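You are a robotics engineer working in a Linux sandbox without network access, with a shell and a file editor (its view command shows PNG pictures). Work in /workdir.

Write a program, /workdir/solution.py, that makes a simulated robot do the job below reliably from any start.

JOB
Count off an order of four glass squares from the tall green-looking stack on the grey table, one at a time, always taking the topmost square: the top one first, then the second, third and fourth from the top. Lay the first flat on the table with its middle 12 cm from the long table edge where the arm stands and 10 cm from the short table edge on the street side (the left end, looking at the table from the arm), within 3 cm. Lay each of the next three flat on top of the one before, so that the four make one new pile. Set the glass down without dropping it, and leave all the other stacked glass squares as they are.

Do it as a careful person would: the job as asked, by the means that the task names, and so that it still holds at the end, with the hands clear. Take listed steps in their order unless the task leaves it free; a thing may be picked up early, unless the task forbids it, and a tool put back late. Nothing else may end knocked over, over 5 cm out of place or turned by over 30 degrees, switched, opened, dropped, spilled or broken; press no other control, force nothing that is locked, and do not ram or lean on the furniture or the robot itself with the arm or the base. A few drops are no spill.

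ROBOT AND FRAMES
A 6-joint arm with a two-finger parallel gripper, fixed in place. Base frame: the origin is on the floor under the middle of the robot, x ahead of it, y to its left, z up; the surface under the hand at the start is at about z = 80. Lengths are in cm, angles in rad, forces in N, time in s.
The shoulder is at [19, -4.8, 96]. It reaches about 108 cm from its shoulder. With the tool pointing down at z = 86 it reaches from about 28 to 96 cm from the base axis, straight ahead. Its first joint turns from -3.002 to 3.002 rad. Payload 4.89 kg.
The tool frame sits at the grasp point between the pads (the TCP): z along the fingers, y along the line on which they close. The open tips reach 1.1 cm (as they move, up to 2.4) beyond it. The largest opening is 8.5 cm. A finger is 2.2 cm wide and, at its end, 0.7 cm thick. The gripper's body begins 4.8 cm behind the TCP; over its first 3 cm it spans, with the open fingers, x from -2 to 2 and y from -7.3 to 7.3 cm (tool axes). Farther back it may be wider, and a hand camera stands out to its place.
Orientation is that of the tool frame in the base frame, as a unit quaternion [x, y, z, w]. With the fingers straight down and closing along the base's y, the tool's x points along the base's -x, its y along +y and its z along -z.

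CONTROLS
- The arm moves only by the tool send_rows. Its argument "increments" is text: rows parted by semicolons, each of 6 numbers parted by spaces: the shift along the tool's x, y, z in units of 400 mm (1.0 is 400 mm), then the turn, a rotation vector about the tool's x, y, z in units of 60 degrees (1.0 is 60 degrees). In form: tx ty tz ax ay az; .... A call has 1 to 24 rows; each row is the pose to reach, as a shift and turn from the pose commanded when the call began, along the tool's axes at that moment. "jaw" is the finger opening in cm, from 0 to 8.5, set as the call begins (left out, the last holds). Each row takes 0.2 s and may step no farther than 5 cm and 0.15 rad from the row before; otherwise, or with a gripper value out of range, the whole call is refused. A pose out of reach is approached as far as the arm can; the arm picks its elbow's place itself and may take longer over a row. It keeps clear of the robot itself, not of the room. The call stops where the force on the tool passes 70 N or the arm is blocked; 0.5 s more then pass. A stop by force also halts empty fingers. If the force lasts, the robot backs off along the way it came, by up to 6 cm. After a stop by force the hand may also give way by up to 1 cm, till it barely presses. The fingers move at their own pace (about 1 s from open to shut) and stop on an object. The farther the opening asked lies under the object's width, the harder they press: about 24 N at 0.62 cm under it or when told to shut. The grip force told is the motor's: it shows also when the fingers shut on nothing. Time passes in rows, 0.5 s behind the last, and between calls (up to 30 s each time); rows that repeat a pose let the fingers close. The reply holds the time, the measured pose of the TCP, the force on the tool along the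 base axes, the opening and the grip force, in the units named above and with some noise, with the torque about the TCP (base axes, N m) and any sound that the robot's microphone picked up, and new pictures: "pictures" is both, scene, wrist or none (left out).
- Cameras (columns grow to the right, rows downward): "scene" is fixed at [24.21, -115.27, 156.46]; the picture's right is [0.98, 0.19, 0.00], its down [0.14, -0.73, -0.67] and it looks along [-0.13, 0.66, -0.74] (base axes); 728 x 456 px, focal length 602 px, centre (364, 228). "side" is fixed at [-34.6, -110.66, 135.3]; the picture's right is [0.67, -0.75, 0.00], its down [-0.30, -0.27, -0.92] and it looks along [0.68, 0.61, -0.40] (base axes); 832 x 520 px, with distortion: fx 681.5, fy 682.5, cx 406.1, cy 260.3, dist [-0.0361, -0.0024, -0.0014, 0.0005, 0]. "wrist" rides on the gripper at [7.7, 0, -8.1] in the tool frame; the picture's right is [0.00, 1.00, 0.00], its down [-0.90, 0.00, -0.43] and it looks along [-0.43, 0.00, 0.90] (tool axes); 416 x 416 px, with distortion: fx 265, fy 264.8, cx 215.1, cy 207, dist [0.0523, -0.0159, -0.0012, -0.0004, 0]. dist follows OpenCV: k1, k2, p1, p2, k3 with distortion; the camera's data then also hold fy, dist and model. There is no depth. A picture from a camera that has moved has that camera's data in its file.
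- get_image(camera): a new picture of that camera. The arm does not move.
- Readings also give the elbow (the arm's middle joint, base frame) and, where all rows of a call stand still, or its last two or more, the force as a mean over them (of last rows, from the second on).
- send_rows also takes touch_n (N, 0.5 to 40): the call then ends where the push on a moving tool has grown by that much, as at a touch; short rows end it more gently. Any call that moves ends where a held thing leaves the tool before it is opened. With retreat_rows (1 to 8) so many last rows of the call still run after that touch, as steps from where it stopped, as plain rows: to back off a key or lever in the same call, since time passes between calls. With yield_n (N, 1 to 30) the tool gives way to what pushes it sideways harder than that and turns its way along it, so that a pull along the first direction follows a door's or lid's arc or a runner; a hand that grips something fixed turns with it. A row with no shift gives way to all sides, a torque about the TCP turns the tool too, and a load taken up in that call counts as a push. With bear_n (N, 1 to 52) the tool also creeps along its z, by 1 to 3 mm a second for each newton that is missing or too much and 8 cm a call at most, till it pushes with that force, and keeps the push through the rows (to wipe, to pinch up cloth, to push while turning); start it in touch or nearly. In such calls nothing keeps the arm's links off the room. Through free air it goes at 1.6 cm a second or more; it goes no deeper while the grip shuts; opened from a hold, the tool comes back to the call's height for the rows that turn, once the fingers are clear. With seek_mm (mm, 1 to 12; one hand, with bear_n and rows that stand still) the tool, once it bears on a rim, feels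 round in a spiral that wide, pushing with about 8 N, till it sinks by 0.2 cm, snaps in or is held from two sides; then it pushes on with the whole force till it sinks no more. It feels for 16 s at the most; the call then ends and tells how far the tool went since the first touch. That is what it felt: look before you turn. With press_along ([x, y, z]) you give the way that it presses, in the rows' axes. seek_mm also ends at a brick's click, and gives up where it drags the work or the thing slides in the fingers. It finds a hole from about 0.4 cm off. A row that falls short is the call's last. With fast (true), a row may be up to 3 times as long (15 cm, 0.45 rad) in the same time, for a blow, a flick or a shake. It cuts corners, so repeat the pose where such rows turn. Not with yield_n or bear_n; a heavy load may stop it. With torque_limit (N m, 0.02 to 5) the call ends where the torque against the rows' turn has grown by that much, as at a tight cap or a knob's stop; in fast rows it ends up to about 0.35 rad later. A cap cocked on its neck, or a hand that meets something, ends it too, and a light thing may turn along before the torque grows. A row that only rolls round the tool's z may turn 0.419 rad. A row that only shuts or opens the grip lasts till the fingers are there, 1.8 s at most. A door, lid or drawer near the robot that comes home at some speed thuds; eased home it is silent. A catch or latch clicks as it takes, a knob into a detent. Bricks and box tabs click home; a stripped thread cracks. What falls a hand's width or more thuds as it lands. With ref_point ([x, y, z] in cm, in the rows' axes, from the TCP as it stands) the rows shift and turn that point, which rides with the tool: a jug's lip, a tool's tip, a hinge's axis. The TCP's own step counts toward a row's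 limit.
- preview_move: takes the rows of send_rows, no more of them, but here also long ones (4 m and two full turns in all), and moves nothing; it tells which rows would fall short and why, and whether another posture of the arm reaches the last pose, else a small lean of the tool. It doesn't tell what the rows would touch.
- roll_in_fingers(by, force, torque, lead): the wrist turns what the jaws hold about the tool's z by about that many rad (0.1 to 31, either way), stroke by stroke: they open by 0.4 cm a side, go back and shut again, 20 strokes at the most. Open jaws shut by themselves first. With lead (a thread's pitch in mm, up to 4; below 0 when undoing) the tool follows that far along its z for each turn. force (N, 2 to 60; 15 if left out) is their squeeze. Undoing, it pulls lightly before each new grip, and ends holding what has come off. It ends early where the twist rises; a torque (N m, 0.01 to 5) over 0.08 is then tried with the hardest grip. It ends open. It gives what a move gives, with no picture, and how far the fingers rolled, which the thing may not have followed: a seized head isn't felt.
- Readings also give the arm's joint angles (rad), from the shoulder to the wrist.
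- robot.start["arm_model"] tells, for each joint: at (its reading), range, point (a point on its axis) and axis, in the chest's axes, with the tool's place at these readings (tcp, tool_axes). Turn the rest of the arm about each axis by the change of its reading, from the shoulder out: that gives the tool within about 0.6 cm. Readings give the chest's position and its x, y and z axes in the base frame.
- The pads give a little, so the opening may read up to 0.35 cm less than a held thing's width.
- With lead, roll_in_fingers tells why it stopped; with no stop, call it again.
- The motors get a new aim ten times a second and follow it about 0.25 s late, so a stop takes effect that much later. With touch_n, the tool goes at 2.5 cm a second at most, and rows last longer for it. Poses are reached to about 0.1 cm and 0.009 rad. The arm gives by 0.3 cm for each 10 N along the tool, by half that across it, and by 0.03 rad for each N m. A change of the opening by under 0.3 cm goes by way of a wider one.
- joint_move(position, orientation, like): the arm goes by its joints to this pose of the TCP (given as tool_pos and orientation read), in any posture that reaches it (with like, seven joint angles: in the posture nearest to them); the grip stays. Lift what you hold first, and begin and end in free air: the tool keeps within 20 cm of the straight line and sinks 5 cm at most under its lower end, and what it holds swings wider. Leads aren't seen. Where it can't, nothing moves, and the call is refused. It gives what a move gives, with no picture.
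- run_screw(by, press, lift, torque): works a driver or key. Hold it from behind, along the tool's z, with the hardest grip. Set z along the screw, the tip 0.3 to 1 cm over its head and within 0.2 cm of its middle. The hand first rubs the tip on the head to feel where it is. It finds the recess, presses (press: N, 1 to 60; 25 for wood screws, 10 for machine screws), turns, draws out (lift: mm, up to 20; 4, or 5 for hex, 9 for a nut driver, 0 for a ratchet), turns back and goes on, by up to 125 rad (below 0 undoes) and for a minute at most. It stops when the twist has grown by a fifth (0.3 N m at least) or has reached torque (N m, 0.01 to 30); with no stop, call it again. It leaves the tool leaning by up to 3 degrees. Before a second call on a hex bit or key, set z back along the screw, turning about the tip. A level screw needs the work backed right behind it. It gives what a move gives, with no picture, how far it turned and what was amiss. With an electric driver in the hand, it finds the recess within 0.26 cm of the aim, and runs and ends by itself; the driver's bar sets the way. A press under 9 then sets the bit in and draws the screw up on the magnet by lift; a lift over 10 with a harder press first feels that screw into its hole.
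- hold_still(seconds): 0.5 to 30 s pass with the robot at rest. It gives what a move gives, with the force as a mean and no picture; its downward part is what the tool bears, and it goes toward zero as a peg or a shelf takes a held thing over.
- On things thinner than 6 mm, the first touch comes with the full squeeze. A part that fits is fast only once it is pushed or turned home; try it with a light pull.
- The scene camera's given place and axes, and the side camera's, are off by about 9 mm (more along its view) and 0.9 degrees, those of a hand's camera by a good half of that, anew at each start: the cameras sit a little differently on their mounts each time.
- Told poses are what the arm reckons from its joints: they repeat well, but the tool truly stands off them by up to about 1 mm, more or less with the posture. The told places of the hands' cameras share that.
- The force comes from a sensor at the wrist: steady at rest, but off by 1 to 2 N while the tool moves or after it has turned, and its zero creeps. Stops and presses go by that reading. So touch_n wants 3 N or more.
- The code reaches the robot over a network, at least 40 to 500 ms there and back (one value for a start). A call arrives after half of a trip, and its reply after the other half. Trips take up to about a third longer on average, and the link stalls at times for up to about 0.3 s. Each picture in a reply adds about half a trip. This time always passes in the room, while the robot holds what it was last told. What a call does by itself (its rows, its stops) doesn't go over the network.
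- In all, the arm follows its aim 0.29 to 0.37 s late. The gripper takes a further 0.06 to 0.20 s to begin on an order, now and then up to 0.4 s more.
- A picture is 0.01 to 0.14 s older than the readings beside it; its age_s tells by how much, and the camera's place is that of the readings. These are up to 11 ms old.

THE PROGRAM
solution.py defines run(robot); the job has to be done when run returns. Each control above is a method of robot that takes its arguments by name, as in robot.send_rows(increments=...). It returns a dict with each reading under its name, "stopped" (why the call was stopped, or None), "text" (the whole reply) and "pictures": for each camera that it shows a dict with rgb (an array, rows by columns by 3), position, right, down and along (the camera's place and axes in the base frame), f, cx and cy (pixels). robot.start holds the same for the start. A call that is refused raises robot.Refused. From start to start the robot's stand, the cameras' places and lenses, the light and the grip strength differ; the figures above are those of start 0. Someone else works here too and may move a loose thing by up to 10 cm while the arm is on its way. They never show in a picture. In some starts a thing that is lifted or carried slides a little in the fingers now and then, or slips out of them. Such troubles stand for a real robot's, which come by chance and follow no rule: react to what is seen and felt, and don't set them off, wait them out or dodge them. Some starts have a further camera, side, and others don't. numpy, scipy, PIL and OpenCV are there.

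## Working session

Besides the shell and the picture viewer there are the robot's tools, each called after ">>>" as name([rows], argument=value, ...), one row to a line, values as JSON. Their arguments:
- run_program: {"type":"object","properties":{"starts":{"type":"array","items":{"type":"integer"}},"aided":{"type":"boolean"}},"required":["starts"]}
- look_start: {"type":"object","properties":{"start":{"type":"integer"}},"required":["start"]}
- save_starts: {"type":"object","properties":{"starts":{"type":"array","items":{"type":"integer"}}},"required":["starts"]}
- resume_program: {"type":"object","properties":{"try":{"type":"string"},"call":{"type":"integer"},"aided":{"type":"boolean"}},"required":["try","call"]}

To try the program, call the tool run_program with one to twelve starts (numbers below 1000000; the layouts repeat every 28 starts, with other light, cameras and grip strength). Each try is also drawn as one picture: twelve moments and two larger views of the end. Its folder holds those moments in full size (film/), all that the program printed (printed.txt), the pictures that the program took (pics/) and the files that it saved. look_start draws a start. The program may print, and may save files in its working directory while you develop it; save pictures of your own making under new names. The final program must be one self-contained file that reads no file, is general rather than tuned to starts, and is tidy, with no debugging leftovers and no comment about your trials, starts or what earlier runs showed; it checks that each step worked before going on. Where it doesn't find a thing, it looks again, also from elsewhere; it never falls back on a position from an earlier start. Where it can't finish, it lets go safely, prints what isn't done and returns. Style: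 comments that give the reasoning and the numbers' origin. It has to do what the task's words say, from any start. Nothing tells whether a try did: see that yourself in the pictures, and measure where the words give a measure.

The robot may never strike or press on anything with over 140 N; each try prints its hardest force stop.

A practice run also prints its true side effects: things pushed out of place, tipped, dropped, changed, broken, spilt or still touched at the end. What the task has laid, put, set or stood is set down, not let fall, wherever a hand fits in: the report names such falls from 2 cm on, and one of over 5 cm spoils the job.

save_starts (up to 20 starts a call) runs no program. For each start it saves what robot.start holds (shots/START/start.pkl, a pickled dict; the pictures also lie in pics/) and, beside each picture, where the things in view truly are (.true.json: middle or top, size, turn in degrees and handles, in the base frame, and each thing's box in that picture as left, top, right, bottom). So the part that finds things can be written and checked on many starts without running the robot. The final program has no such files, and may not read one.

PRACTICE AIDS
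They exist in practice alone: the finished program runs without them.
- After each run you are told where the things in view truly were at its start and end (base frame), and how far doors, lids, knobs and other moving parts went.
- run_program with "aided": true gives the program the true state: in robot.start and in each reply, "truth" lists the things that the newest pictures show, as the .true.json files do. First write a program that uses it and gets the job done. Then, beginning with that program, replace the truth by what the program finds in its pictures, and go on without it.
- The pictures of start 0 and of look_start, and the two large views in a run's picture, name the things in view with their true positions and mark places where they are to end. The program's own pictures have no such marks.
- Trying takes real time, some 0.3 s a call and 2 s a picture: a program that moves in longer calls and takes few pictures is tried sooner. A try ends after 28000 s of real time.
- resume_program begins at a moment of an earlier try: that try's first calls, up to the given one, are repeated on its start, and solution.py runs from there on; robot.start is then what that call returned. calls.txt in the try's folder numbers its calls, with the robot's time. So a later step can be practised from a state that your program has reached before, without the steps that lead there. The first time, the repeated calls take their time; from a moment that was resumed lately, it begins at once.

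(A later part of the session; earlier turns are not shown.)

>>> run_program(starts=[31,36,38,39], aided=true)

```text
start 31: the program ran to its end; ended at 272 s after 105 calls; force stops 0; side effects: none; picture: runs/018_start31/film.png
truly, at the start (base frame, cm): top square of the stack middle [26.5, -77.5, 97.3], turned -179.0 degrees; cutting table street corner top [26.0, -51.0, 80.0], turned 180.0 degrees; stacked glass square middle [26.5, -77.7, 96.8], turned -180.0 degrees; stacked glass square middle [26.6, -77.4, 96.3], turned -180.0 degrees; stacked glass square middle [26.6, -77.4, 95.8], turned 180.0 degrees
truly, at the end (base frame, cm): top square of the stack middle [28.7, -47.4, 80.2], turned 179.0 degrees; cutting table street corner top [26.0, -51.0, 80.0], turned 180.0 degrees; stacked glass square middle [28.7, -46.8, 80.7], turned 179.0 degrees; stacked glass square middle [26.6, -77.2, 96.4], turned -180.0 degrees; stacked glass square middle [26.5, -77.3, 95.9], turned 180.0 degrees; stacked glass square middle [26.3, -77.2, 95.4], turned -179.0 degrees; stacked glass square middle [26.4, -77.3, 94.9], turned -179.0 degrees; stacked glass square middle [26.4, -77.3, 94.4], turned -179.0 degrees; stacked glass square middle [26.4, -77.0, 93.9], turned -179.0 degrees; stacked glass square middle [26.4, -77.2, 93.4], turned -179.0 degrees; tenth square from the top of the stack middle [26.4, -77.2, 92.9], turned -179.0 degrees; stacked glass square middle [26.4, -77.0, 92.4], turned -179.0 degrees; stacked glass square middle [26.5, -77.0, 91.9], turned -178.0 degrees; stacked glass square middle [26.5, -77.1, 91.4], turned 180.0 degrees; stacked glass square middle [26.4, -77.1, 90.9], turned -180.0 degrees; stacked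 glass square middle [26.5, -76.9, 90.4], turned -179.0 degrees
SCENARIO putback
2 squares lie in one pile, 0.6 cm from the place asked.

start 36: the program ran to its end; ended at 251 s after 106 calls; force stops 0; side effects: none; picture: runs/018_start36/film.png
truly, at the start (base frame, cm): top square of the stack middle [26.6, -77.5, 97.3], turned -179.0 degrees; cutting table street corner top [26.0, -51.0, 80.0], turned 180.0 degrees; stacked glass square middle [26.5, -77.7, 96.8], turned -180.0 degrees; stacked glass square middle [26.7, -77.4, 96.3], turned -180.0 degrees; stacked glass square middle [26.6, -77.4, 95.8], turned 180.0 degrees; stacked glass square middle [26.4, -77.4, 95.3], turned -179.0 degrees
truly, at the end (base frame, cm): top square of the stack middle [28.5, -47.2, 80.2], turned 180.0 degrees; cutting table street corner top [26.0, -51.0, 80.0], turned 180.0 degrees; stacked glass square middle [28.4, -47.2, 80.7], turned 180.0 degrees; stacked glass square middle [26.6, -77.3, 96.4], turned -180.0 degrees; stacked glass square middle [26.5, -77.3, 95.9], turned 180.0 degrees; stacked glass square middle [26.3, -77.3, 95.4], turned -179.0 degrees; stacked glass square middle [26.4, -77.3, 94.9], turned -179.0 degrees; stacked glass square middle [26.4, -77.3, 94.4], turned -178.0 degrees; stacked glass square middle [26.4, -77.1, 93.9], turned -179.0 degrees; stacked glass square middle [26.4, -77.2, 93.4], turned -179.0 degrees; tenth square from the top of the stack middle [26.4, -77.3, 92.9], turned -179.0 degrees; stacked glass square middle [26.4, -77.1, 92.4], turned -179.0 degrees; stacked glass square middle [26.5, -77.1, 91.9], turned -178.0 degrees; stacked glass square middle [26.5, -77.1, 91.4], turned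 180.0 degrees; stacked glass square middle [26.4, -77.1, 90.9], turned -180.0 degrees; stacked glass square middle [26.5, -76.9, 90.4], turned -179.0 degrees
SCENARIO putback
2 squares lie in one pile, 0.1 cm from the place asked.

start 38: the program ran to its end; ended at 290 s after 116 calls; force stops 0; side effects: none; picture: runs/018_start38/film.png
truly, at the start (base frame, cm): top square of the stack middle [21.6, -82.5, 97.3], turned -179.0 degrees; cutting table street corner top [21.0, -56.0, 80.0], turned 180.0 degrees; stacked glass square middle [21.5, -82.7, 96.8], turned -180.0 degrees; stacked glass square middle [21.7, -82.4, 96.3], turned -180.0 degrees; stacked glass square middle [21.6, -82.4, 95.8], turned 180.0 degrees
truly, at the end (base frame, cm): top square of the stack middle [23.7, -52.4, 80.2], turned 180.0 degrees; cutting table street corner top [21.0, -56.0, 80.0], turned 180.0 degrees; stacked glass square middle [23.7, -52.5, 80.7], turned 180.0 degrees; stacked glass square middle [21.6, -82.2, 96.4], turned -180.0 degrees; stacked glass square middle [21.5, -82.2, 95.9], turned 180.0 degrees; stacked glass square middle [21.3, -82.2, 95.4], turned -179.0 degrees; stacked glass square middle [21.4, -82.2, 94.9], turned -179.0 degrees; stacked glass square middle [21.5, -82.2, 94.4], turned -179.0 degrees; stacked glass square middle [21.4, -82.0, 93.9], turned -179.0 degrees; stacked glass square middle [21.5, -82.1, 93.4], turned -179.0 degrees; tenth square from the top of the stack middle [21.5, -82.2, 92.9], turned -179.0 degrees; stacked glass square middle [21.4, -82.0, 92.4], turned -179.0 degrees; stacked glass square middle [21.5, -82.0, 91.9], turned -178.0 degrees; stacked glass square middle [21.5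, -82.1, 91.4], turned 180.0 degrees; stacked glass square middle [21.4, -82.1, 90.9], turned -180.0 degrees; stacked glass square middle [21.6, -81.9, 90.4], turned -179.0 degrees
SCENARIO moved3
2 squares lie in one pile, 0.0 cm from the place asked.

start 39: the program ran to its end; ended at 274 s after 112 calls; force stops 0; side effects: none; picture: runs/018_start39/film.png
truly, at the start (base frame, cm): top square of the stack middle [26.6, -87.5, 97.3], turned -179.0 degrees; cutting table street corner top [26.0, -61.0, 80.0], turned 180.0 degrees; stacked glass square middle [26.5, -87.7, 96.8], turned -180.0 degrees; stacked glass square middle [26.7, -87.4, 96.3], turned -180.0 degrees; stacked glass square middle [26.6, -87.4, 95.8], turned 180.0 degrees
truly, at the end (base frame, cm): top square of the stack middle [28.4, -57.0, 80.2], turned -179.0 degrees; cutting table street corner top [26.0, -61.0, 80.0], turned 180.0 degrees; stacked glass square middle [28.4, -57.0, 80.7], turned -179.0 degrees; stacked glass square middle [26.6, -87.3, 96.4], turned -180.0 degrees; stacked glass square middle [26.5, -87.3, 95.9], turned 180.0 degrees; stacked glass square middle [26.4, -87.2, 95.4], turned -179.0 degrees; stacked glass square middle [26.4, -87.3, 94.9], turned -179.0 degrees; stacked glass square middle [26.5, -87.3, 94.4], turned -179.0 degrees; stacked glass square middle [26.5, -87.1, 93.9], turned -179.0 degrees; stacked glass square middle [26.5, -87.2, 93.4], turned -179.0 degrees; tenth square from the top of the stack middle [26.5, -87.3, 92.9], turned -179.0 degrees; stacked glass square middle [26.4, -87.1, 92.4], turned -179.0 degrees; stacked glass square middle [26.5, -87.1, 91.9], turned -178.0 degrees; stacked glass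 square middle [26.5, -87.1, 91.4], turned 180.0 degrees; stacked glass square middle [26.4, -87.1, 90.9], turned -180.0 degrees; stacked glass square middle [26.6, -86.9, 90.4], turned -179.0 degrees
SCENARIO moved4
2 squares lie in one pile, 0.1 cm from the place asked.
```

```bash
cd /workdir && for s in 31 36 38 39; do echo == $s; grep -n "preview_move\|put_back\|^let_down\|^pinch\|^land\|^look_at_stack\|^shove" runs/018_start$s/trace.txt | cut -c1-130; done
```

```text
== 31
24:look_at_stack () -> (([ 26.45 -77.54  97.42], -1.56), 0.04, 3.24)
41:look_at_stack () -> (([ 26.43 -74.26  97.58], -1.55), 3.18, 1.05)
47:pinch (, ([ 26.43 -74.26  97.58], -1.55), 2.38) -> True
49:   #35 preview_move would fall short: row 1 (row 1: the arm would meet the robot's body; short by 3.7 cm and 0.07 rad; no clear
50:   #36 preview_move every row is in reach
57:land (, ([ 28.63 -47.33  80.05], -1.59), 0.58) -> True
58:   #40 preview_move every row is in reach
63:let_down (, ([ 28.63 -47.33  80.05], -1.59), 0.58) -> None
77:shove (, [ 28.84 -41.06  80.55], -1.59, 0.84) -> None
90:look_at_stack () -> (([ 26.45 -77.48  97.08], -1.57), 0.00, 3.25)
108:look_at_stack () -> (([ 26.36 -74.36  97.12], -1.56), 2.69, 1.03)
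114:pinch (, ([ 26.36 -74.36  97.12], -1.56), 1.89) -> True
116:   #74 preview_move would fall short: row 1 (row 1: the arm would meet the robot's body; short by 0.8 cm and 0.017 rad; no cle
117:   #75 preview_move every row is in reach
125:land (, ([ 26.37 -75.56  96.62], -1.56), 0.09) -> True
129:put_back (, ([ 26.36 -74.36  97.12], -1.56)) -> None
142:look_at_stack () -> (([ 26.29 -74.52  97.12], -1.56), 2.57, 1.02)
148:pinch (, ([ 26.29 -74.52  97.12], -1.56), 1.77) -> True
150:   #94 preview_move would fall short: row 1 (row 1: the arm would meet the robot's body; short by 1.5 cm and 0.035 rad; no cle
151:   #95 preview_move every row is in reach
160:land (, ([ 28.66 -47.38  80.55], -1.60), 0.58) -> True
161:   #99 preview_move every row is in reach
166:let_down (, ([ 28.66 -47.38  80.55], -1.60), 0.58) -> None
== 36
24:look_at_stack () -> (([ 26.49 -77.53  97.43], -1.56), 0.04, 3.49)
42:look_at_stack () -> (([ 26.48 -74.21  97.56], -1.55), 3.27, 1.06)
48:pinch (, ([ 26.48 -74.21  97.56], -1.55), 2.40) -> True
50:   #36 preview_move would fall short: row 1 (row 1: the arm would meet the robot's body; short by 3.5 cm and 0.07 rad; no clear
51:   #37 preview_move every row is in reach
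58:land (, ([ 28.48 -47.14  80.04], -1.56), 0.58) -> True
59:   #41 preview_move every row is in reach
64:let_down (, ([ 28.48 -47.14  80.04], -1.56), 0.58) -> None
77:look_at_stack () -> (([ 26.44 -77.53  97.06], -1.57), 0.05, 3.50)
95:look_at_stack () -> (([ 26.37 -74.3   97.12], -1.55), 2.83, 1.06)
101:pinch (, ([ 26.37 -74.3   97.12], -1.55), 2.03) -> True
103:   #68 preview_move would fall short: row 1 (row 1: the arm would meet the robot's body; short by 1.4 cm and 0.017 rad; no cle
104:   #69 preview_move every row is in reach
112:land (, ([ 26.39 -75.5   96.62], -1.55), 0.09) -> True
116:put_back (, ([ 26.37 -74.3   97.12], -1.55)) -> None
129:look_at_stack () -> (([ 26.28 -74.44  97.12], -1.55), 2.72, 1.05)
135:pinch (, ([ 26.28 -74.44  97.12], -1.55), 1.92) -> True
137:   #88 preview_move would fall short: row 1 (row 1: the arm would meet the robot's body; short by 0.6 cm and 0.017 rad; no cle
138:   #89 preview_move every row is in reach
147:land (, ([ 28.45 -46.71  80.54], -1.57), 0.58) -> True
148:   #93 preview_move every row is in reach
153:let_down (, ([ 28.45 -46.71  80.54], -1.57), 0.58) -> None
167:shove (, [ 28.4  -40.97  81.04], -1.57, 0.76) -> None
== 38
24:look_at_stack () -> (([ 21.52 -82.54  97.43], -1.56), 0.06, 3.37)
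41:look_at_stack () -> (([ 21.39 -79.38  97.52], -1.54), 3.11, 1.08)
47:pinch (, ([ 21.39 -79.38  97.52], -1.54), 2.31) -> True
49:   #35 preview_move would fall short: row 1 (row 1: the arm would meet the robot's body; short by 2.0 cm and 0.035 rad; no clea
50:   #36 preview_move every row is in reach
57:land (, ([ 23.69 -52.51  80.01], -1.57), 0.58) -> True
58:   #40 preview_move every row is in reach
63:let_down (, ([ 23.69 -52.51  80.01], -1.57), 0.58) -> None
80:shove (, [ 29.11 -51.91  80.5 ], -3.14, 7.99) -> None
97:shove (, [ 15.63 -57.38  80.5 ], 1.57, 3.45) -> None
113:look_at_stack () -> (([ 21.48 -82.53  97.03], -1.56), -0.15, 3.33)
130:look_at_stack () -> (([ 21.34 -79.28  97.03], -1.58), 2.82, 1.07)
136:pinch (, ([ 21.34 -79.28  97.03], -1.58), 2.02) -> True
138:   #83 preview_move would fall short: row 1 (row 1: the arm would meet the robot's body; short by 0.5 cm and 0.017 rad; no cle
139:   #84 preview_move every row is in reach
147:   #87 preview_move would fall short: row 1 (row 1: the arm would meet the robot's body; short by 0.9 cm and 0.035 rad; no cle
148:   #88 preview_move every row is in reach
157:land (, ([ 15.72 -48.52  80.5 ], -1.57), 0.58) -> True
158:   #92 preview_move would fall short: row 1 (row 1: the arm would meet the robot's body; short by 2.9 cm and 0.105 rad; no cle
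159:   #93 preview_move would fall short: row 1 (row 1: the arm would meet the robot's body; short by 0.7 cm and 0.052 rad; no cle
160:   #94 preview_move every row is in reach
165:let_down (, ([ 15.72 -48.52  80.5 ], -1.57), 0.58) -> None
179:shove (, [ 10.27 -48.64  80.99], -0.00, 7.97) -> None
196:shove (, [ 23.69 -43.17  80.99], -1.57, 3.88) -> None
== 39
24:look_at_stack () -> (([ 26.59 -87.61  97.43], -1.55), 0.04, 3.27)
42:look_at_stack () -> (([ 26.44 -84.52  97.49], -1.54), 3.03, 1.05)
48:pinch (, ([ 26.44 -84.52  97.49], -1.54), 2.23) -> True
50:   #36 preview_move every row is in reach
57:land (, ([ 28.36 -56.95  80.  ], -1.57), 0.49) -> True
58:   #40 preview_move every row is in reach
63:let_down (, ([ 28.36 -56.95  80.  ], -1.57), 0.49) -> None
80:shove (, [ 28.25 -61.64  80.5 ], 1.57, 5.26) -> None
97:shove (, [ 22.9  -51.21  80.5 ], 0.00, 3.02) -> None
113:look_at_stack () -> (([ 26.52 -87.59  96.99], -1.56), 0.05, 3.27)
130:look_at_stack () -> (([ 26.31 -84.44  97.03], -1.54), 2.73, 1.05)
136:pinch (, ([ 26.31 -84.44  97.03], -1.54), 1.93) -> True
138:   #83 preview_move every row is in reach
146:   #86 preview_move every row is in reach
155:land (, ([ 31.26 -51.02  80.5 ], -1.56), 0.49) -> True
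156:   #90 preview_move every row is in reach
161:let_down (, ([ 31.26 -51.02  80.5 ], -1.56), 0.49) -> None
175:shove (, [ 31.15 -45.41  81.  ], -1.56, 6.04) -> None
192:shove (, [ 36.9  -56.77  81.  ], -3.12, 3.09) -> None
```

```bash
cd /workdir && cat dev/a_see.py dev/b_arm.py dev/c_job.py > /tmp/final.py && awk 'length>100{print FILENAME": "FNR": "length}' /tmp/final.py; python3 -m pyflakes /tmp/final.py 2>&1 | head; python3 - <<'E'
import re,ast
s=open('/tmp/final.py').read();t=ast.parse(s)
names=[n.name for n in ast.walk(t) if isinstance(n,(ast.FunctionDef,ast.ClassDef))]+[x.id for n in t.body if isinstance(n,ast.Assign) for x in n.targets]+re.findall(r'self\.(\w+) =',s)
print([n for n in set(names) if len(re.findall(r'\b'+n+r'\b',s))<2])
for s0 in (5003,6120,7341,8888,9012,10457,11230,12999,13570,14001): print(s0,(s0%28)%5,end=' | ')
E
cat dev/a_see.py dev/b_arm.py dev/c_job.py dev/z_log.py > solution.py
```

```text
python3.13: No module named pyflakes
[]
5003 4 | 6120 1 | 7341 0 | 8888 2 | 9012 4 | 10457 3 | 11230 2 | 12999 2 | 13570 3 | 14001 1 | 
```

>>> run_program(starts=[5003,6120,7341,8888,9012,10457,11230,12999,13570,14001])

```text
start 5003: the program ran to its end; ended at 421 s after 160 calls; force stops 0; side effects: none; picture: runs/019_start5003/film.png
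truly, at the start (base frame, cm): top square of the stack middle [26.5, -82.5, 97.3], turned -179.0 degrees; cutting table street corner top [26.0, -56.0, 80.0], turned 180.0 degrees; stacked glass square middle [26.5, -82.7, 96.8], turned -180.0 degrees; stacked glass square middle [26.6, -82.4, 96.3], turned -180.0 degrees; stacked glass square middle [26.6, -82.4, 95.8], turned 180.0 degrees
truly, at the end (base frame, cm): top square of the stack middle [28.5, -51.9, 80.2], turned -179.0 degrees; cutting table street corner top [26.0, -56.0, 80.0], turned 180.0 degrees; stacked glass square middle [28.5, -51.9, 80.7], turned -178.0 degrees; stacked glass square middle [28.4, -51.9, 81.2], turned -178.0 degrees; stacked glass square middle [28.4, -51.8, 81.7], turned -178.0 degrees; stacked glass square middle [26.2, -82.0, 95.4], turned -179.0 degrees; stacked glass square middle [26.3, -82.0, 94.9], turned -179.0 degrees; stacked glass square middle [26.4, -82.1, 94.4], turned -179.0 degrees; stacked glass square middle [26.4, -81.8, 93.9], turned -179.0 degrees; stacked glass square middle [26.4, -82.0, 93.4], turned -179.0 degrees; tenth square from the top of the stack middle [26.4, -82.0, 92.9], turned -179.0 degrees; stacked glass square middle [26.3, -81.9, 92.4], turned -179.0 degrees; stacked glass square middle [26.4, -81.9, 91.9], turned -178.0 degrees; stacked glass square middle [26.4, -81.9, 91.4], turned 180.0 degrees; stacked glass square middle [26.3, -81.9, 90.9], turned -180.0 degrees; stacked glass square middle [26.5, -81.8, 90.5], turned -179.0 degrees
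4 squares lie in one pile, 0.1 cm from the place asked.

start 6120: the program ran to its end; ended at 392 s after 157 calls; force stops 0; side effects: none; picture: runs/019_start6120/film.png
truly, at the start (base frame, cm): top square of the stack middle [26.5, -87.5, 97.3], turned -179.0 degrees; cutting table street corner top [26.0, -61.0, 80.0], turned 180.0 degrees; stacked glass square middle [26.5, -87.7, 96.8], turned -180.0 degrees; stacked glass square middle [26.6, -87.4, 96.3], turned -180.0 degrees; stacked glass square middle [26.6, -87.4, 95.8], turned 180.0 degrees
truly, at the end (base frame, cm): top square of the stack middle [28.5, -57.8, 80.2], turned 178.0 degrees; cutting table street corner top [26.0, -61.0, 80.0], turned 180.0 degrees; stacked glass square middle [28.5, -57.7, 80.7], turned 178.0 degrees; stacked glass square middle [28.7, -57.7, 81.2], turned 178.0 degrees; stacked glass square middle [28.7, -57.7, 81.7], turned 178.0 degrees; stacked glass square middle [26.3, -87.1, 95.4], turned -179.0 degrees; stacked glass square middle [26.4, -87.1, 94.9], turned -179.0 degrees; stacked glass square middle [26.4, -87.1, 94.4], turned -179.0 degrees; stacked glass square middle [26.4, -86.9, 93.9], turned -179.0 degrees; stacked glass square middle [26.4, -87.0, 93.4], turned -179.0 degrees; tenth square from the top of the stack middle [26.4, -87.1, 92.9], turned -179.0 degrees; stacked glass square middle [26.3, -86.9, 92.4], turned -179.0 degrees; stacked glass square middle [26.4, -86.9, 91.9], turned -178.0 degrees; stacked glass square middle [26.5, -87.0, 91.4], turned 180.0 degrees; stacked glass square middle [26.3, -87.0, 90.9], turned -180.0 degrees; stacked glass square middle [26.5, -86.8, 90.5], turned -179.0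 degrees
4 squares lie in one pile, 0.1 cm from the place asked.

start 7341: the program ran to its end; ended at 349 s after 145 calls; force stops 0; side effects: none; picture: runs/019_start7341/film.png
truly, at the start (base frame, cm): top square of the stack middle [21.5, -82.5, 97.3], turned -179.0 degrees; cutting table street corner top [21.0, -56.0, 80.0], turned 180.0 degrees; stacked glass square middle [21.5, -82.7, 96.8], turned -180.0 degrees; stacked glass square middle [21.6, -82.4, 96.3], turned -180.0 degrees; stacked glass square middle [21.6, -82.4, 95.8], turned 180.0 degrees; stacked glass square middle [21.4, -82.4, 95.3], turned -179.0 degrees; stacked glass square middle [21.5, -82.4, 94.8], turned -179.0 degrees; stacked glass square middle [21.5, -82.4, 94.3], turned -179.0 degrees; stacked glass square middle [21.5, -82.2, 93.8], turned -179.0 degrees; stacked glass square middle [21.5, -82.3, 93.3], turned -179.0 degrees; tenth square from the top of the stack middle [21.5, -82.4, 92.8], turned -179.0 degrees; stacked glass square middle [21.5, -82.2, 92.3], turned -179.0 degrees; stacked glass square middle [21.5, -82.1, 91.9], turned -178.0 degrees; stacked glass square middle [21.6, -82.2, 91.4], turned 180.0 degrees; stacked glass square middle [21.4, -82.2, 90.9], turned -180.0 degrees; stacked glass square middle [21.6, -82.0, 90.4], turned -179.0 degrees
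truly, at the end (base frame, cm): top square of the stack middle [23.7, -52.0, 80.2], turned -178.0 degrees; cutting table street corner top [21.0, -56.0, 80.0], turned 180.0 degrees; stacked glass square middle [23.6, -52.0, 80.7], turned -178.0 degrees; stacked glass square middle [23.7, -51.6, 81.2], turned -179.0 degrees; stacked glass square middle [23.7, -51.5, 81.7], turned -178.0 degrees; stacked glass square middle [21.3, -82.0, 95.4], turned -179.0 degrees; stacked glass square middle [21.4, -82.1, 94.9], turned -179.0 degrees; stacked glass square middle [21.4, -82.1, 94.4], turned -178.0 degrees; stacked glass square middle [21.4, -81.9, 93.9], turned -179.0 degrees; stacked glass square middle [21.4, -82.0, 93.4], turned -179.0 degrees; tenth square from the top of the stack middle [21.4, -82.1, 92.9], turned -179.0 degrees; stacked glass square middle [21.3, -81.9, 92.4], turned -179.0 degrees; stacked glass square middle [21.4, -81.9, 91.9], turned -178.0 degrees; stacked glass square middle [21.5, -82.0, 91.4], turned 180.0 degrees; stacked glass square middle [21.3, -82.0, 90.9], turned -180.0 degrees; stacked glass square middle [21.5, -81.8, 90.5], turned -179.0 degrees
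4 squares lie in one pile, 0.4 cm from the place asked.

start 8888: the program ran to its end; ended at 419 s after 149 calls; force stops 0; side effects: none; picture: runs/019_start8888/film.png
truly, at the start (base frame, cm): top square of the stack middle [31.5, -82.5, 97.3], turned -179.0 degrees; cutting table street corner top [31.0, -56.0, 80.0], turned 180.0 degrees; stacked glass square middle [31.5, -82.7, 96.8], turned -180.0 degrees; stacked glass square middle [31.6, -82.4, 96.3], turned -180.0 degrees; stacked glass square middle [31.6, -82.4, 95.8], turned 180.0 degrees; stacked glass square middle [31.4, -82.4, 95.3], turned -179.0 degrees; stacked glass square middle [31.5, -82.4, 94.8], turned -179.0 degrees; stacked glass square middle [31.5, -82.4, 94.3], turned -179.0 degrees; stacked glass square middle [31.5, -82.2, 93.8], turned -179.0 degrees; stacked glass square middle [31.5, -82.3, 93.3], turned -179.0 degrees; tenth square from the top of the stack middle [31.5, -82.4, 92.8], turned -179.0 degrees; stacked glass square middle [31.5, -82.2, 92.3], turned -179.0 degrees; stacked glass square middle [31.5, -82.2, 91.9], turned -178.0 degrees; stacked glass square middle [31.6, -82.2, 91.4], turned 180.0 degrees; stacked glass square middle [31.4, -82.2, 90.9], turned -180.0 degrees; stacked glass square middle [31.6, -82.0, 90.4], turned -179.0 degrees
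truly, at the end (base frame, cm): top square of the stack middle [33.5, -51.9, 80.2], turned -179.0 degrees; cutting table street corner top [31.0, -56.0, 80.0], turned 180.0 degrees; stacked glass square middle [33.5, -51.9, 80.7], turned -179.0 degrees; stacked glass square middle [33.4, -52.0, 81.2], turned -179.0 degrees; stacked glass square middle [33.5, -51.3, 81.7], turned -178.0 degrees; stacked glass square middle [31.3, -82.0, 95.4], turned -178.0 degrees; stacked glass square middle [31.4, -82.0, 94.9], turned -179.0 degrees; stacked glass square middle [31.4, -82.1, 94.4], turned -178.0 degrees; stacked glass square middle [31.4, -81.9, 93.9], turned -179.0 degrees; stacked glass square middle [31.4, -82.0, 93.4], turned -179.0 degrees; tenth square from the top of the stack middle [31.4, -82.1, 92.9], turned -179.0 degrees; stacked glass square middle [31.3, -81.9, 92.4], turned -179.0 degrees; stacked glass square middle [31.4, -81.9, 91.9], turned -178.0 degrees; stacked glass square middle [31.5, -81.9, 91.4], turned 180.0 degrees; stacked glass square middle [31.3, -82.0, 90.9], turned -180.0 degrees; stacked glass square middle [31.5, -81.8, 90.5], turned -179.0 degrees
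4 squares lie in one pile, 0.1 cm from the place asked.

start 9012: the program ran to its end; ended at 388 s after 157 calls; force stops 0; side effects: none; picture: runs/019_start9012/film.png
truly, at the start (base frame, cm): top square of the stack middle [26.5, -82.5, 97.3], turned -179.0 degrees; cutting table street corner top [26.0, -56.0, 80.0], turned 180.0 degrees; stacked glass square middle [26.5, -82.7, 96.8], turned -180.0 degrees; stacked glass square middle [26.6, -82.4, 96.3], turned -180.0 degrees; stacked glass square middle [26.6, -82.4, 95.8], turned 180.0 degrees
truly, at the end (base frame, cm): top square of the stack middle [28.5, -52.2, 80.2], turned -179.0 degrees; cutting table street corner top [26.0, -56.0, 80.0], turned 180.0 degrees; stacked glass square middle [28.4, -52.2, 80.7], turned -179.0 degrees; stacked glass square middle [28.4, -52.2, 81.2], turned -179.0 degrees; stacked glass square middle [28.5, -52.2, 81.7], turned -178.0 degrees; stacked glass square middle [26.3, -82.0, 95.4], turned -179.0 degrees; stacked glass square middle [26.4, -82.1, 94.9], turned -179.0 degrees; stacked glass square middle [26.4, -82.1, 94.4], turned -178.0 degrees; stacked glass square middle [26.4, -81.9, 93.9], turned -179.0 degrees; stacked glass square middle [26.4, -82.0, 93.4], turned -179.0 degrees; tenth square from the top of the stack middle [26.4, -82.1, 92.9], turned -179.0 degrees; stacked glass square middle [26.3, -81.9, 92.4], turned -179.0 degrees; stacked glass square middle [26.4, -81.9, 91.9], turned -178.0 degrees; stacked glass square middle [26.5, -81.9, 91.4], turned 180.0 degrees; stacked glass square middle [26.3, -82.0, 90.9], turned -180.0 degrees; stacked glass square middle [26.5, -81.8, 90.5], turned -179.0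 degrees
4 squares lie in one pile, 0.0 cm from the place asked.

start 10457: the program ran to its end; ended at 402 s after 159 calls; force stops 0; side effects: none; picture: runs/019_start10457/film.png
truly, at the start (base frame, cm): top square of the stack middle [26.5, -77.5, 97.3], turned -179.0 degrees; cutting table street corner top [26.0, -51.0, 80.0], turned 180.0 degrees; stacked glass square middle [26.5, -77.7, 96.8], turned -180.0 degrees; stacked glass square middle [26.6, -77.4, 96.3], turned -180.0 degrees; stacked glass square middle [26.6, -77.4, 95.8], turned 180.0 degrees; stacked glass square middle [26.4, -77.4, 95.3], turned -179.0 degrees; stacked glass square middle [26.5, -77.4, 94.8], turned -179.0 degrees; stacked glass square middle [26.5, -77.4, 94.3], turned -179.0 degrees; stacked glass square middle [26.5, -77.2, 93.8], turned -179.0 degrees; stacked glass square middle [26.5, -77.3, 93.3], turned -179.0 degrees
truly, at the end (base frame, cm): top square of the stack middle [28.7, -47.0, 80.2], turned -179.0 degrees; cutting table street corner top [26.0, -51.0, 80.0], turned 180.0 degrees; stacked glass square middle [28.7, -47.0, 80.7], turned -179.0 degrees; stacked glass square middle [28.8, -47.0, 81.2], turned -179.0 degrees; stacked glass square middle [28.9, -46.9, 81.7], turned -178.0 degrees; stacked glass square middle [26.2, -76.9, 95.4], turned -179.0 degrees; stacked glass square middle [26.3, -77.0, 94.9], turned -179.0 degrees; stacked glass square middle [26.4, -77.0, 94.4], turned -179.0 degrees; stacked glass square middle [26.3, -76.8, 93.9], turned -179.0 degrees; stacked glass square middle [26.4, -76.9, 93.4], turned -179.0 degrees; tenth square from the top of the stack middle [26.4, -77.0, 92.9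], turned -179.0 degrees; stacked glass square middle [26.3, -76.8, 92.4], turned -179.0 degrees; stacked glass square middle [26.4, -76.8, 91.9], turned -178.0 degrees; stacked glass square middle [26.4, -76.9, 91.4], turned 180.0 degrees; stacked glass square middle [26.3, -76.9, 90.9], turned -180.0 degrees; stacked glass square middle [26.5, -76.7, 90.5], turned -179.0 degrees
4 squares lie in one pile, 0.3 cm from the place asked.

start 11230: the program ran to its end; ended at 382 s after 158 calls; force stops 0; side effects: none; picture: runs/019_start11230/film.png
truly, at the start (base frame, cm): top square of the stack middle [31.6, -82.5, 97.3], turned -179.0 degrees; cutting table street corner top [31.0, -56.0, 80.0], turned 180.0 degrees; stacked glass square middle [31.5, -82.7, 96.8], turned -180.0 degrees; stacked glass square middle [31.7, -82.4, 96.3], turned -180.0 degrees; stacked glass square middle [31.6, -82.4, 95.8], turned 180.0 degrees
truly, at the end (base frame, cm): top square of the stack middle [33.6, -52.1, 80.2], turned 179.0 degrees; cutting table street corner top [31.0, -56.0, 80.0], turned 180.0 degrees; stacked glass square middle [33.6, -52.1, 80.7], turned 179.0 degrees; stacked glass square middle [33.6, -52.1, 81.2], turned 178.0 degrees; stacked glass square middle [33.6, -52.1, 81.7], turned 178.0 degrees; stacked glass square middle [31.3, -82.0, 95.4], turned -179.0 degrees; stacked glass square middle [31.4, -82.1, 94.9], turned -179.0 degrees; stacked glass square middle [31.4, -82.1, 94.4], turned -179.0 degrees; stacked glass square middle [31.4, -81.9, 93.9], turned -179.0 degrees; stacked glass square middle [31.4, -82.0, 93.4], turned -179.0 degrees; tenth square from the top of the stack middle [31.4, -82.1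, 92.9], turned -179.0 degrees; stacked glass square middle [31.3, -81.9, 92.4], turned -179.0 degrees; stacked glass square middle [31.5, -81.9, 91.9], turned -178.0 degrees; stacked glass square middle [31.5, -82.0, 91.4], turned 180.0 degrees; stacked glass square middle [31.4, -82.0, 90.9], turned -180.0 degrees; stacked glass square middle [31.5, -81.8, 90.5], turned -179.0 degrees
4 squares lie in one pile, 0.1 cm from the place asked.

start 12999: the program ran to its end; ended at 361 s after 151 calls; force stops 0; side effects: none; picture: runs/019_start12999/film.png
truly, at the start (base frame, cm): top square of the stack middle [31.6, -82.5, 97.3], turned -179.0 degrees; cutting table street corner top [31.0, -56.0, 80.0], turned 180.0 degrees; stacked glass square middle [31.5, -82.7, 96.8], turned -180.0 degrees; stacked glass square middle [31.7, -82.4, 96.3], turned -180.0 degrees; stacked glass square middle [31.6, -82.4, 95.8], turned 180.0 degrees
truly, at the end (base frame, cm): top square of the stack middle [33.6, -51.8, 80.2], turned 180.0 degrees; cutting table street corner top [31.0, -56.0, 80.0], turned 180.0 degrees; stacked glass square middle [33.5, -51.8, 80.7], turned 180.0 degrees; stacked glass square middle [33.5, -51.8, 81.2], turned 179.0 degrees; stacked glass square middle [33.6, -51.2, 81.7], turned 179.0 degrees; stacked glass square middle [31.3, -82.0, 95.4], turned -178.0 degrees; stacked glass square middle [31.4, -82.1, 94.9], turned -179.0 degrees; stacked glass square middle [31.4, -82.1, 94.4], turned -178.0 degrees; stacked glass square middle [31.4, -81.9, 93.9], turned -179.0 degrees; stacked glass square middle [31.4, -82.0, 93.4], turned -179.0 degrees; tenth square from the top of the stack middle [31.4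, -82.1, 92.9], turned -179.0 degrees; stacked glass square middle [31.3, -81.9, 92.4], turned -179.0 degrees; stacked glass square middle [31.4, -81.9, 91.9], turned -178.0 degrees; stacked glass square middle [31.5, -82.0, 91.4], turned 180.0 degrees; stacked glass square middle [31.3, -82.0, 90.9], turned -180.0 degrees; stacked glass square middle [31.5, -81.8, 90.5], turned -179.0 degrees
4 squares lie in one pile, 0.1 cm from the place asked.

start 13570: the program ran to its end; ended at 373 s after 151 calls; force stops 0; side effects: none; picture: runs/019_start13570/film.png
truly, at the start (base frame, cm): top square of the stack middle [26.6, -77.5, 97.3], turned -179.0 degrees; cutting table street corner top [26.0, -51.0, 80.0], turned 180.0 degrees; stacked glass square middle [26.5, -77.7, 96.8], turned -180.0 degrees; stacked glass square middle [26.7, -77.4, 96.3], turned -180.0 degrees; stacked glass square middle [26.6, -77.4, 95.8], turned 180.0 degrees; stacked glass square middle [26.4, -77.4, 95.3], turned -179.0 degrees; stacked glass square middle [26.5, -77.4, 94.8], turned -179.0 degrees; stacked glass square middle [26.6, -77.4, 94.3], turned -179.0 degrees; stacked glass square middle [26.5, -77.2, 93.8], turned -179.0 degrees; stacked glass square middle [26.6, -77.3, 93.3], turned -179.0 degrees; tenth square from the top of the stack middle [26.6, -77.3, 92.8], turned -179.0 degrees; stacked glass square middle [26.5, -77.2, 92.3], turned -179.0 degrees; stacked glass square middle [26.6, -77.1, 91.9], turned -178.0 degrees; stacked glass square middle [26.6, -77.2, 91.4], turned 180.0 degrees; stacked glass square middle [26.5, -77.2, 90.9], turned -180.0 degrees; stacked glass square middle [26.6, -77.0, 90.4], turned -179.0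 degrees
truly, at the end (base frame, cm): top square of the stack middle [28.8, -47.1, 80.2], turned -180.0 degrees; cutting table street corner top [26.0, -51.0, 80.0], turned 180.0 degrees; stacked glass square middle [28.8, -47.1, 80.7], turned -179.0 degrees; stacked glass square middle [28.7, -47.1, 81.2], turned -179.0 degrees; stacked glass square middle [28.8, -46.5, 81.7], turned -179.0 degrees; stacked glass square middle [26.3, -77.0, 95.4], turned -178.0 degrees; stacked glass square middle [26.4, -77.1, 94.9], turned -179.0 degrees; stacked glass square middle [26.4, -77.1, 94.4], turned -178.0 degrees; stacked glass square middle [26.4, -76.9, 93.9], turned -179.0 degrees; stacked glass square middle [26.4, -77.0, 93.4], turned -179.0 degrees; tenth square from the top of the stack middle [26.4, -77.1, 92.9], turned -179.0 degrees; stacked glass square middle [26.4, -76.9, 92.4], turned -179.0 degrees; stacked glass square middle [26.5, -76.9, 91.9], turned -178.0 degrees; stacked glass square middle [26.5, -76.9, 91.4], turned 180.0 degrees; stacked glass square middle [26.4, -77.0, 90.9], turned -180.0 degrees; stacked glass square middle [26.5, -76.8, 90.5], turned -179.0 degrees
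4 squares lie in one pile, 0.1 cm from the place asked.

start 14001: the program ran to its end; ended at 413 s after 164 calls; force stops 0; side effects: none; picture: runs/019_start14001/film.png
truly, at the start (base frame, cm): top square of the stack middle [26.5, -87.5, 97.3], turned -179.0 degrees; cutting table street corner top [26.0, -61.0, 80.0], turned 180.0 degrees; stacked glass square middle [26.5, -87.7, 96.8], turned -180.0 degrees; stacked glass square middle [26.6, -87.4, 96.3], turned -180.0 degrees; stacked glass square middle [26.6, -87.4, 95.8], turned 180.0 degrees; third square of the single glass strip middle [-40.1, -72.0, 80.2], turned 179.0 degrees; fourth square of the single glass strip middle [-40.2, -82.9, 80.2], turned 179.0 degrees; second square of the single glass strip middle [-39.9, -61.1, 80.2], turned 179.0 degrees; fifth square of the single glass strip middle [-40.4, -93.8, 80.2], turned 179.0 degrees; first square of the single glass strip middle [-39.8, -50.2, 80.2], turned 179.0 degrees
truly, at the end (base frame, cm): top square of the stack middle [28.6, -56.8, 80.2], turned -180.0 degrees; cutting table street corner top [26.0, -61.0, 80.0], turned 180.0 degrees; stacked glass square middle [28.7, -56.8, 80.7], turned 180.0 degrees; stacked glass square middle [28.6, -56.8, 81.2], turned 180.0 degrees; stacked glass square middle [28.6, -56.7, 81.7], turned -180.0 degrees; stacked glass square middle [26.2, -87.0, 95.4], turned -179.0 degrees; stacked glass square middle [26.3, -87.1, 94.9], turned -179.0 degrees; stacked glass square middle [26.4, -87.1, 94.4], turned -179.0 degrees; stacked glass square middle [26.3, -86.9, 93.9], turned -179.0 degrees; stacked glass square middle [26.4, -87.0, 93.4], turned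 -179.0 degrees; tenth square from the top of the stack middle [26.4, -87.1, 92.9], turned -179.0 degrees; stacked glass square middle [26.3, -86.9, 92.4], turned -179.0 degrees; stacked glass square middle [26.4, -86.9, 91.9], turned -178.0 degrees; stacked glass square middle [26.4, -87.0, 91.4], turned 180.0 degrees; stacked glass square middle [26.3, -87.0, 90.9], turned -180.0 degrees; stacked glass square middle [26.5, -86.8, 90.5], turned -179.0 degrees
4 squares lie in one pile, 0.1 cm from the place asked.
```

```bash
cd /workdir && python3 dev/scan.py 019
```

```text
019_start10457 held ['-0.0/0.1/-0.00', '-0.0/0.0/-0.00', '-0.1/0.1/0.00', '-0.1/0.0/0.00'] shove ['0.9@-1.6', '1.2@-1.6', '0.8@-1.6'] layers [0.46, 0.61, 0.53, 0.45, 0.47, 0.63, 0.5, 0.46, 1.57, 1.72, 1.63, 1.56, 2.55, 2.69, 2.61, 2.54, 2.55, 2.71, 2.6, 2.55, 3.4, 3.55, 3.46, 3.41, 3.41, 3.56, 3.47, 3.41] pitch [33, 33, 28, 28] pip 0 draws 4 Fmax 9.4 grip 22.5
019_start11230 held ['-0.1/0.3/0.00', '-0.0/0.2/0.00', '0.0/0.2/-0.00', '-0.1/0.2/-0.01'] shove ['1.2@-1.6', '0.7@-1.6', '0.7@-1.6'] layers [0.46, 0.61, 0.51, 0.45, 1.58, 1.72, 1.65, 1.57, 1.59, 1.74, 1.62, 1.59, 2.62, 2.78, 2.67, 2.64, 2.62, 2.76, 2.67, 2.63, 3.53, 3.7, 3.6, 3.57, 3.56, 3.73, 3.63, 3.58] pitch [28, 28, 28, 28] pip 0 draws 4 Fmax 9.6 grip 32.4
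019_start12999 held ['0.0/0.0/-0.01', '-0.0/0.2/-0.00', '0.0/0.2/-0.01', '-0.0/0.2/0.00'] shove ['0.6@-1.6', '0.7@-1.6'] layers [0.47, 0.62, 0.55, 0.48, 0.48, 0.64, 0.53, 0.48, 1.58, 1.73, 1.65, 1.58, 2.52, 2.67, 2.6, 2.54, 2.53, 2.68, 2.6, 2.54, 3.35, 3.5, 3.42, 3.38] pitch [28, 28, 28, 28] pip 0 draws 4 Fmax 4.5 grip 27.9
019_start13570 held ['0.1/-0.0/0.01', '0.0/0.0/-0.00', '0.1/0.1/-0.00', '-0.0/0.0/-0.01'] shove ['0.7@-1.6', '0.9@-1.6'] layers [0.43, 0.59, 0.5, 0.43, 0.44, 0.6, 0.47, 0.42, 1.49, 1.65, 1.55, 1.49, 2.61, 2.76, 2.66, 2.62, 2.62, 2.77, 2.65, 2.61, 3.6, 3.76, 3.66, 3.62] pitch [33, 33, 28, 28] pip 0 draws 4 Fmax 10.6 grip 36.2
019_start14001 held ['0.1/0.1/-0.00', '-0.0/0.1/-0.00', '0.0/0.1/-0.01', '0.1/0.1/0.01'] shove ['0.9@-1.6', '0.8@-1.6', '0.8@-1.6', '0.8@-1.6'] layers [0.45, 0.6, 0.53, 0.44, 0.48, 0.62, 0.52, 0.46, 1.58, 1.72, 1.64, 1.56, 1.59, 1.73, 1.64, 1.58, 2.57, 2.71, 2.63, 2.56, 2.57, 2.71, 2.62, 2.57, 3.41, 3.54, 3.47, 3.4, 3.41, 3.54, 3.47, 3.41] pitch [28, 28, 28, 28] pip 0 draws 4 Fmax 4.5 grip 39.4
019_start5003 held ['0.0/-0.0/0.00', '0.0/-0.0/0.00', '0.0/-0.1/-0.00', '0.0/-0.0/0.00'] shove ['0.7@-1.6', '1.2@-1.5', '0.7@-1.5'] layers [0.44, 0.58, 0.5, 0.44, 0.46, 0.59, 0.48, 0.44, 1.53, 1.68, 1.59, 1.54, 2.48, 2.65, 2.58, 2.54, 2.52, 2.66, 2.57, 2.53, 3.3, 3.44, 3.35, 3.31, 3.3, 3.44, 3.35, 3.31] pitch [33, 28, 28, 28] pip 0 draws 4 Fmax 7.2 grip 20.6
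019_start6120 held ['0.0/0.1/-0.00', '0.0/0.1/-0.00', '-0.0/0.1/-0.01', '-0.1/0.1/-0.01'] shove ['0.6@-1.6', '0.9@-1.6', '0.7@-1.6'] layers [0.45, 0.59, 0.49, 0.45, 0.45, 0.59, 0.47, 0.46, 1.55, 1.69, 1.59, 1.55, 2.54, 2.68, 2.6, 2.54, 2.53, 2.68, 2.56, 2.54, 3.35, 3.5, 3.39, 3.37, 3.33, 3.48, 3.37, 3.34] pitch [28, 28, 28, 28] pip 0 draws 4 Fmax 13.5 grip 30.1
019_start7341 held ['0.0/0.2/0.00', '0.1/0.1/-0.00', '-0.1/0.2/-0.01', '0.0/0.1/0.00'] shove ['0.9@-1.5'] layers [0.47, 0.62, 0.52, 0.46, 1.54, 1.69, 1.61, 1.55, 1.54, 1.7, 1.59, 1.55, 2.52, 2.67, 2.57, 2.53, 3.37, 3.51, 3.43, 3.38] pitch [33, 33, 28, 28] pip 0 draws 4 Fmax 4.2 grip 18.7
019_start8888 held ['0.1/-0.1/0.00', '0.1/-0.0/0.00', '0.0/-0.0/-0.00', '-0.0/-0.1/-0.00'] shove ['0.8@-1.6', '1.2@-1.5'] layers [0.46, 0.6, 0.52, 0.46, 0.47, 0.61, 0.5, 0.47, 1.58, 1.72, 1.63, 1.58, 2.53, 2.67, 2.59, 2.54, 2.55, 2.69, 2.6, 2.56, 3.32, 3.47, 3.38, 3.34] pitch [28, 28, 28, 28] pip 0 draws 4 Fmax 4.7 grip 18.6
019_start9012 held ['0.2/0.0/0.00', '0.2/-0.0/0.00', '0.1/0.0/-0.00', '0.1/-0.0/-0.01'] shove ['0.8@-1.6', '1.3@-1.6', '0.6@-1.5'] layers [0.46, 0.6, 0.52, 0.46, 0.46, 0.6, 0.49, 0.46, 1.55, 1.69, 1.61, 1.55, 2.49, 2.63, 2.55, 2.5, 2.49, 2.65, 2.53, 2.5, 3.27, 3.42, 3.31, 3.29, 3.28, 3.43, 3.32, 3.28] pitch [28, 28, 28, 28] pip 0 draws 4 Fmax 6.3 grip 31.3
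```

View /workdir/runs/019_start6120/film.png

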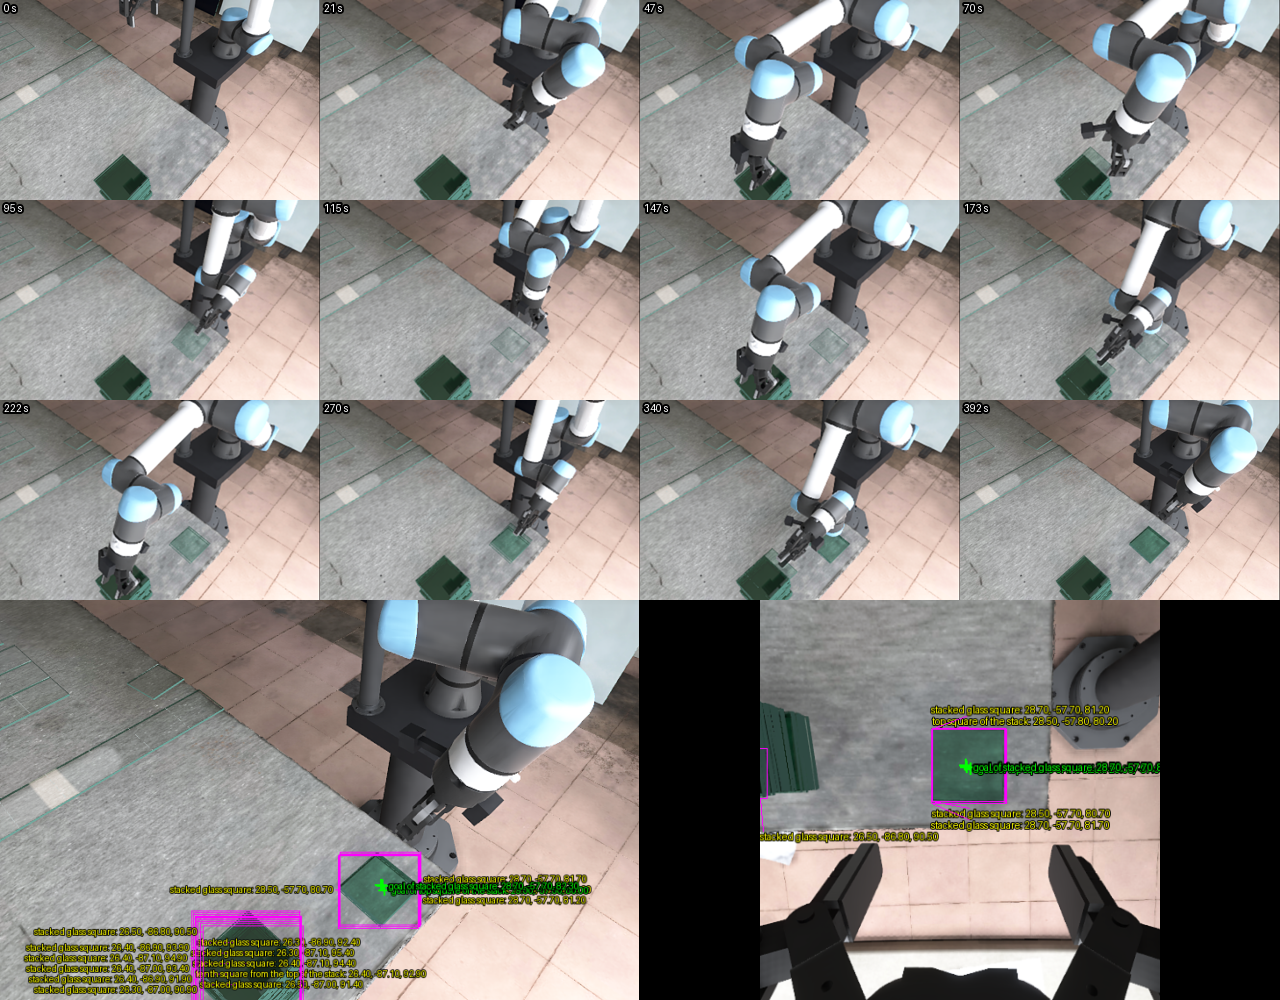

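```bash
cd /workdir && python3 - <<'E'
import glob,re,numpy as np,os
nums=lambda s:[float(x) for x in re.findall(r'-?\d+\.?\d*',s)]
G={0:(24,-52),1:(29,-57),2:(34,-52),3:(29,-47),4:(29,-52)}
E=[]
for d in sorted(glob.glob('runs/0*_start*')):
    if not os.path.exists(d+'/trace.txt') or int(d[5:8])<8: continue
    T=open(d+'/trace.txt').read().split('\n');C=[l for l in T if l.startswith('find_corner')]
    if not C: continue
    s=int(d.split('start')[1]);q=nums(C[-1].split('->')[1]);h=q[3]
    g=np.array(q[:2])+12*np.array([np.cos(h),np.sin(h)])-10*np.array([-np.sin(h),np.cos(h)])
    e=g-G[(s%28)%5];E.append([*e,np.degrees(h)+90,len(C),sum('None' in l for l in T if l.startswith(('settle','fit_stack','calibrate','fit_held')))])
    if np.hypot(*e)>.75 or E[-1][3]>1 or (E[-1][4] and int(d[5:8])>=18): print(d,np.round(E[-1],2))
E=np.array(E);print(len(E),E.mean(0).round(2),E.std(0).round(2),E.min(0).round(2),E.max(0).round(2))
E
grep -n "F \[" runs/019_start6120/trace.txt | awk -F'F \\[' '{split($2,a,/[],]/); if (a[1]^2+a[2]^2+a[3]^2>100) print}' | cut -c1-160 | head
```

```text
runs/018_start38 [-0.29 -0.52  0.05  1.    1.  ]
runs/018_start39 [-0.63  0.04  0.05  1.    1.  ]
61 [-0.42 -0.09  0.09  1.    0.74] [0.11 0.24 0.81 0.   1.89] [-0.65 -0.63 -2.25  1.    0.  ] [-0.19  0.27  1.19  1.   12.  ]
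38:   #28 70.4 [31.22, -80.58, 109.2] F [-5.6, -11.5, -3.2] w 8.52 {'jaw': 8.5, 'pictures': 'wrist'}   
86:   #53 133.8 [31.13, -80.39, 108.82] F [-6.4, -10.2, -2.1] w 8.49 {'jaw': 8.5, 'pictures': 'wrist'}   
104:   #66 163.9 [31.2, -80.42, 108.83] F [-5.0, -12.3, -2.3] w 8.49 {'jaw': 8.5, 'pictures': 'wrist'}   
108:   #67 167.1 [25.81, -71.56, 104.0] F [-2.4, -9.6, -1.8] w 4.05 {'jaw': 4.0}   
157:   #96 238.0 [31.21, -80.22, 108.39] F [-5.0, -11.8, -1.8] w 8.52 {'jaw': 8.5, 'pictures': 'wrist'}   
207:   #121 301.9 [31.23, -79.98, 107.78] F [-5.8, -10.5, -3.1] w 8.52 {'jaw': 8.5, 'pictures': 'wrist'}   
224:   #133 331.1 [31.21, -80.2, 107.91] F [-5.4, -12.0, -2.0] w 8.52 {'jaw': 8.5, 'pictures': 'wrist'}   
```

```bash
cd /workdir && cat dev/a_see.py dev/b_arm.py dev/c_job.py > solution.py && md5sum solution.py && grep -n "open(\|pickle\|truth\|SCENARIO\|trial\| start [0-9]" solution.py; python3 -c "
for s in (20411,31337,45678,52009,64123,70707,88001,99999,123456,250250,480013,765432): print(s,s%28,(s%28)%5,end=' | ')"
```

```text
e36f526c3ca1fa8919e67539d51be907  solution.py
268:        trials = heading + np.arange(-span, span + step, step) * DEGREE
269:        score, heading, corner = max(map(best_at, trials), key=lambda found: found[0])
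20411 27 2 | 31337 5 0 | 45678 10 0 | 52009 13 3 | 64123 3 3 | 70707 7 2 | 88001 25 0 | 99999 11 1 | 123456 4 4 | 250250 14 4 | 480013 9 4 | 765432 24 4 | 
```

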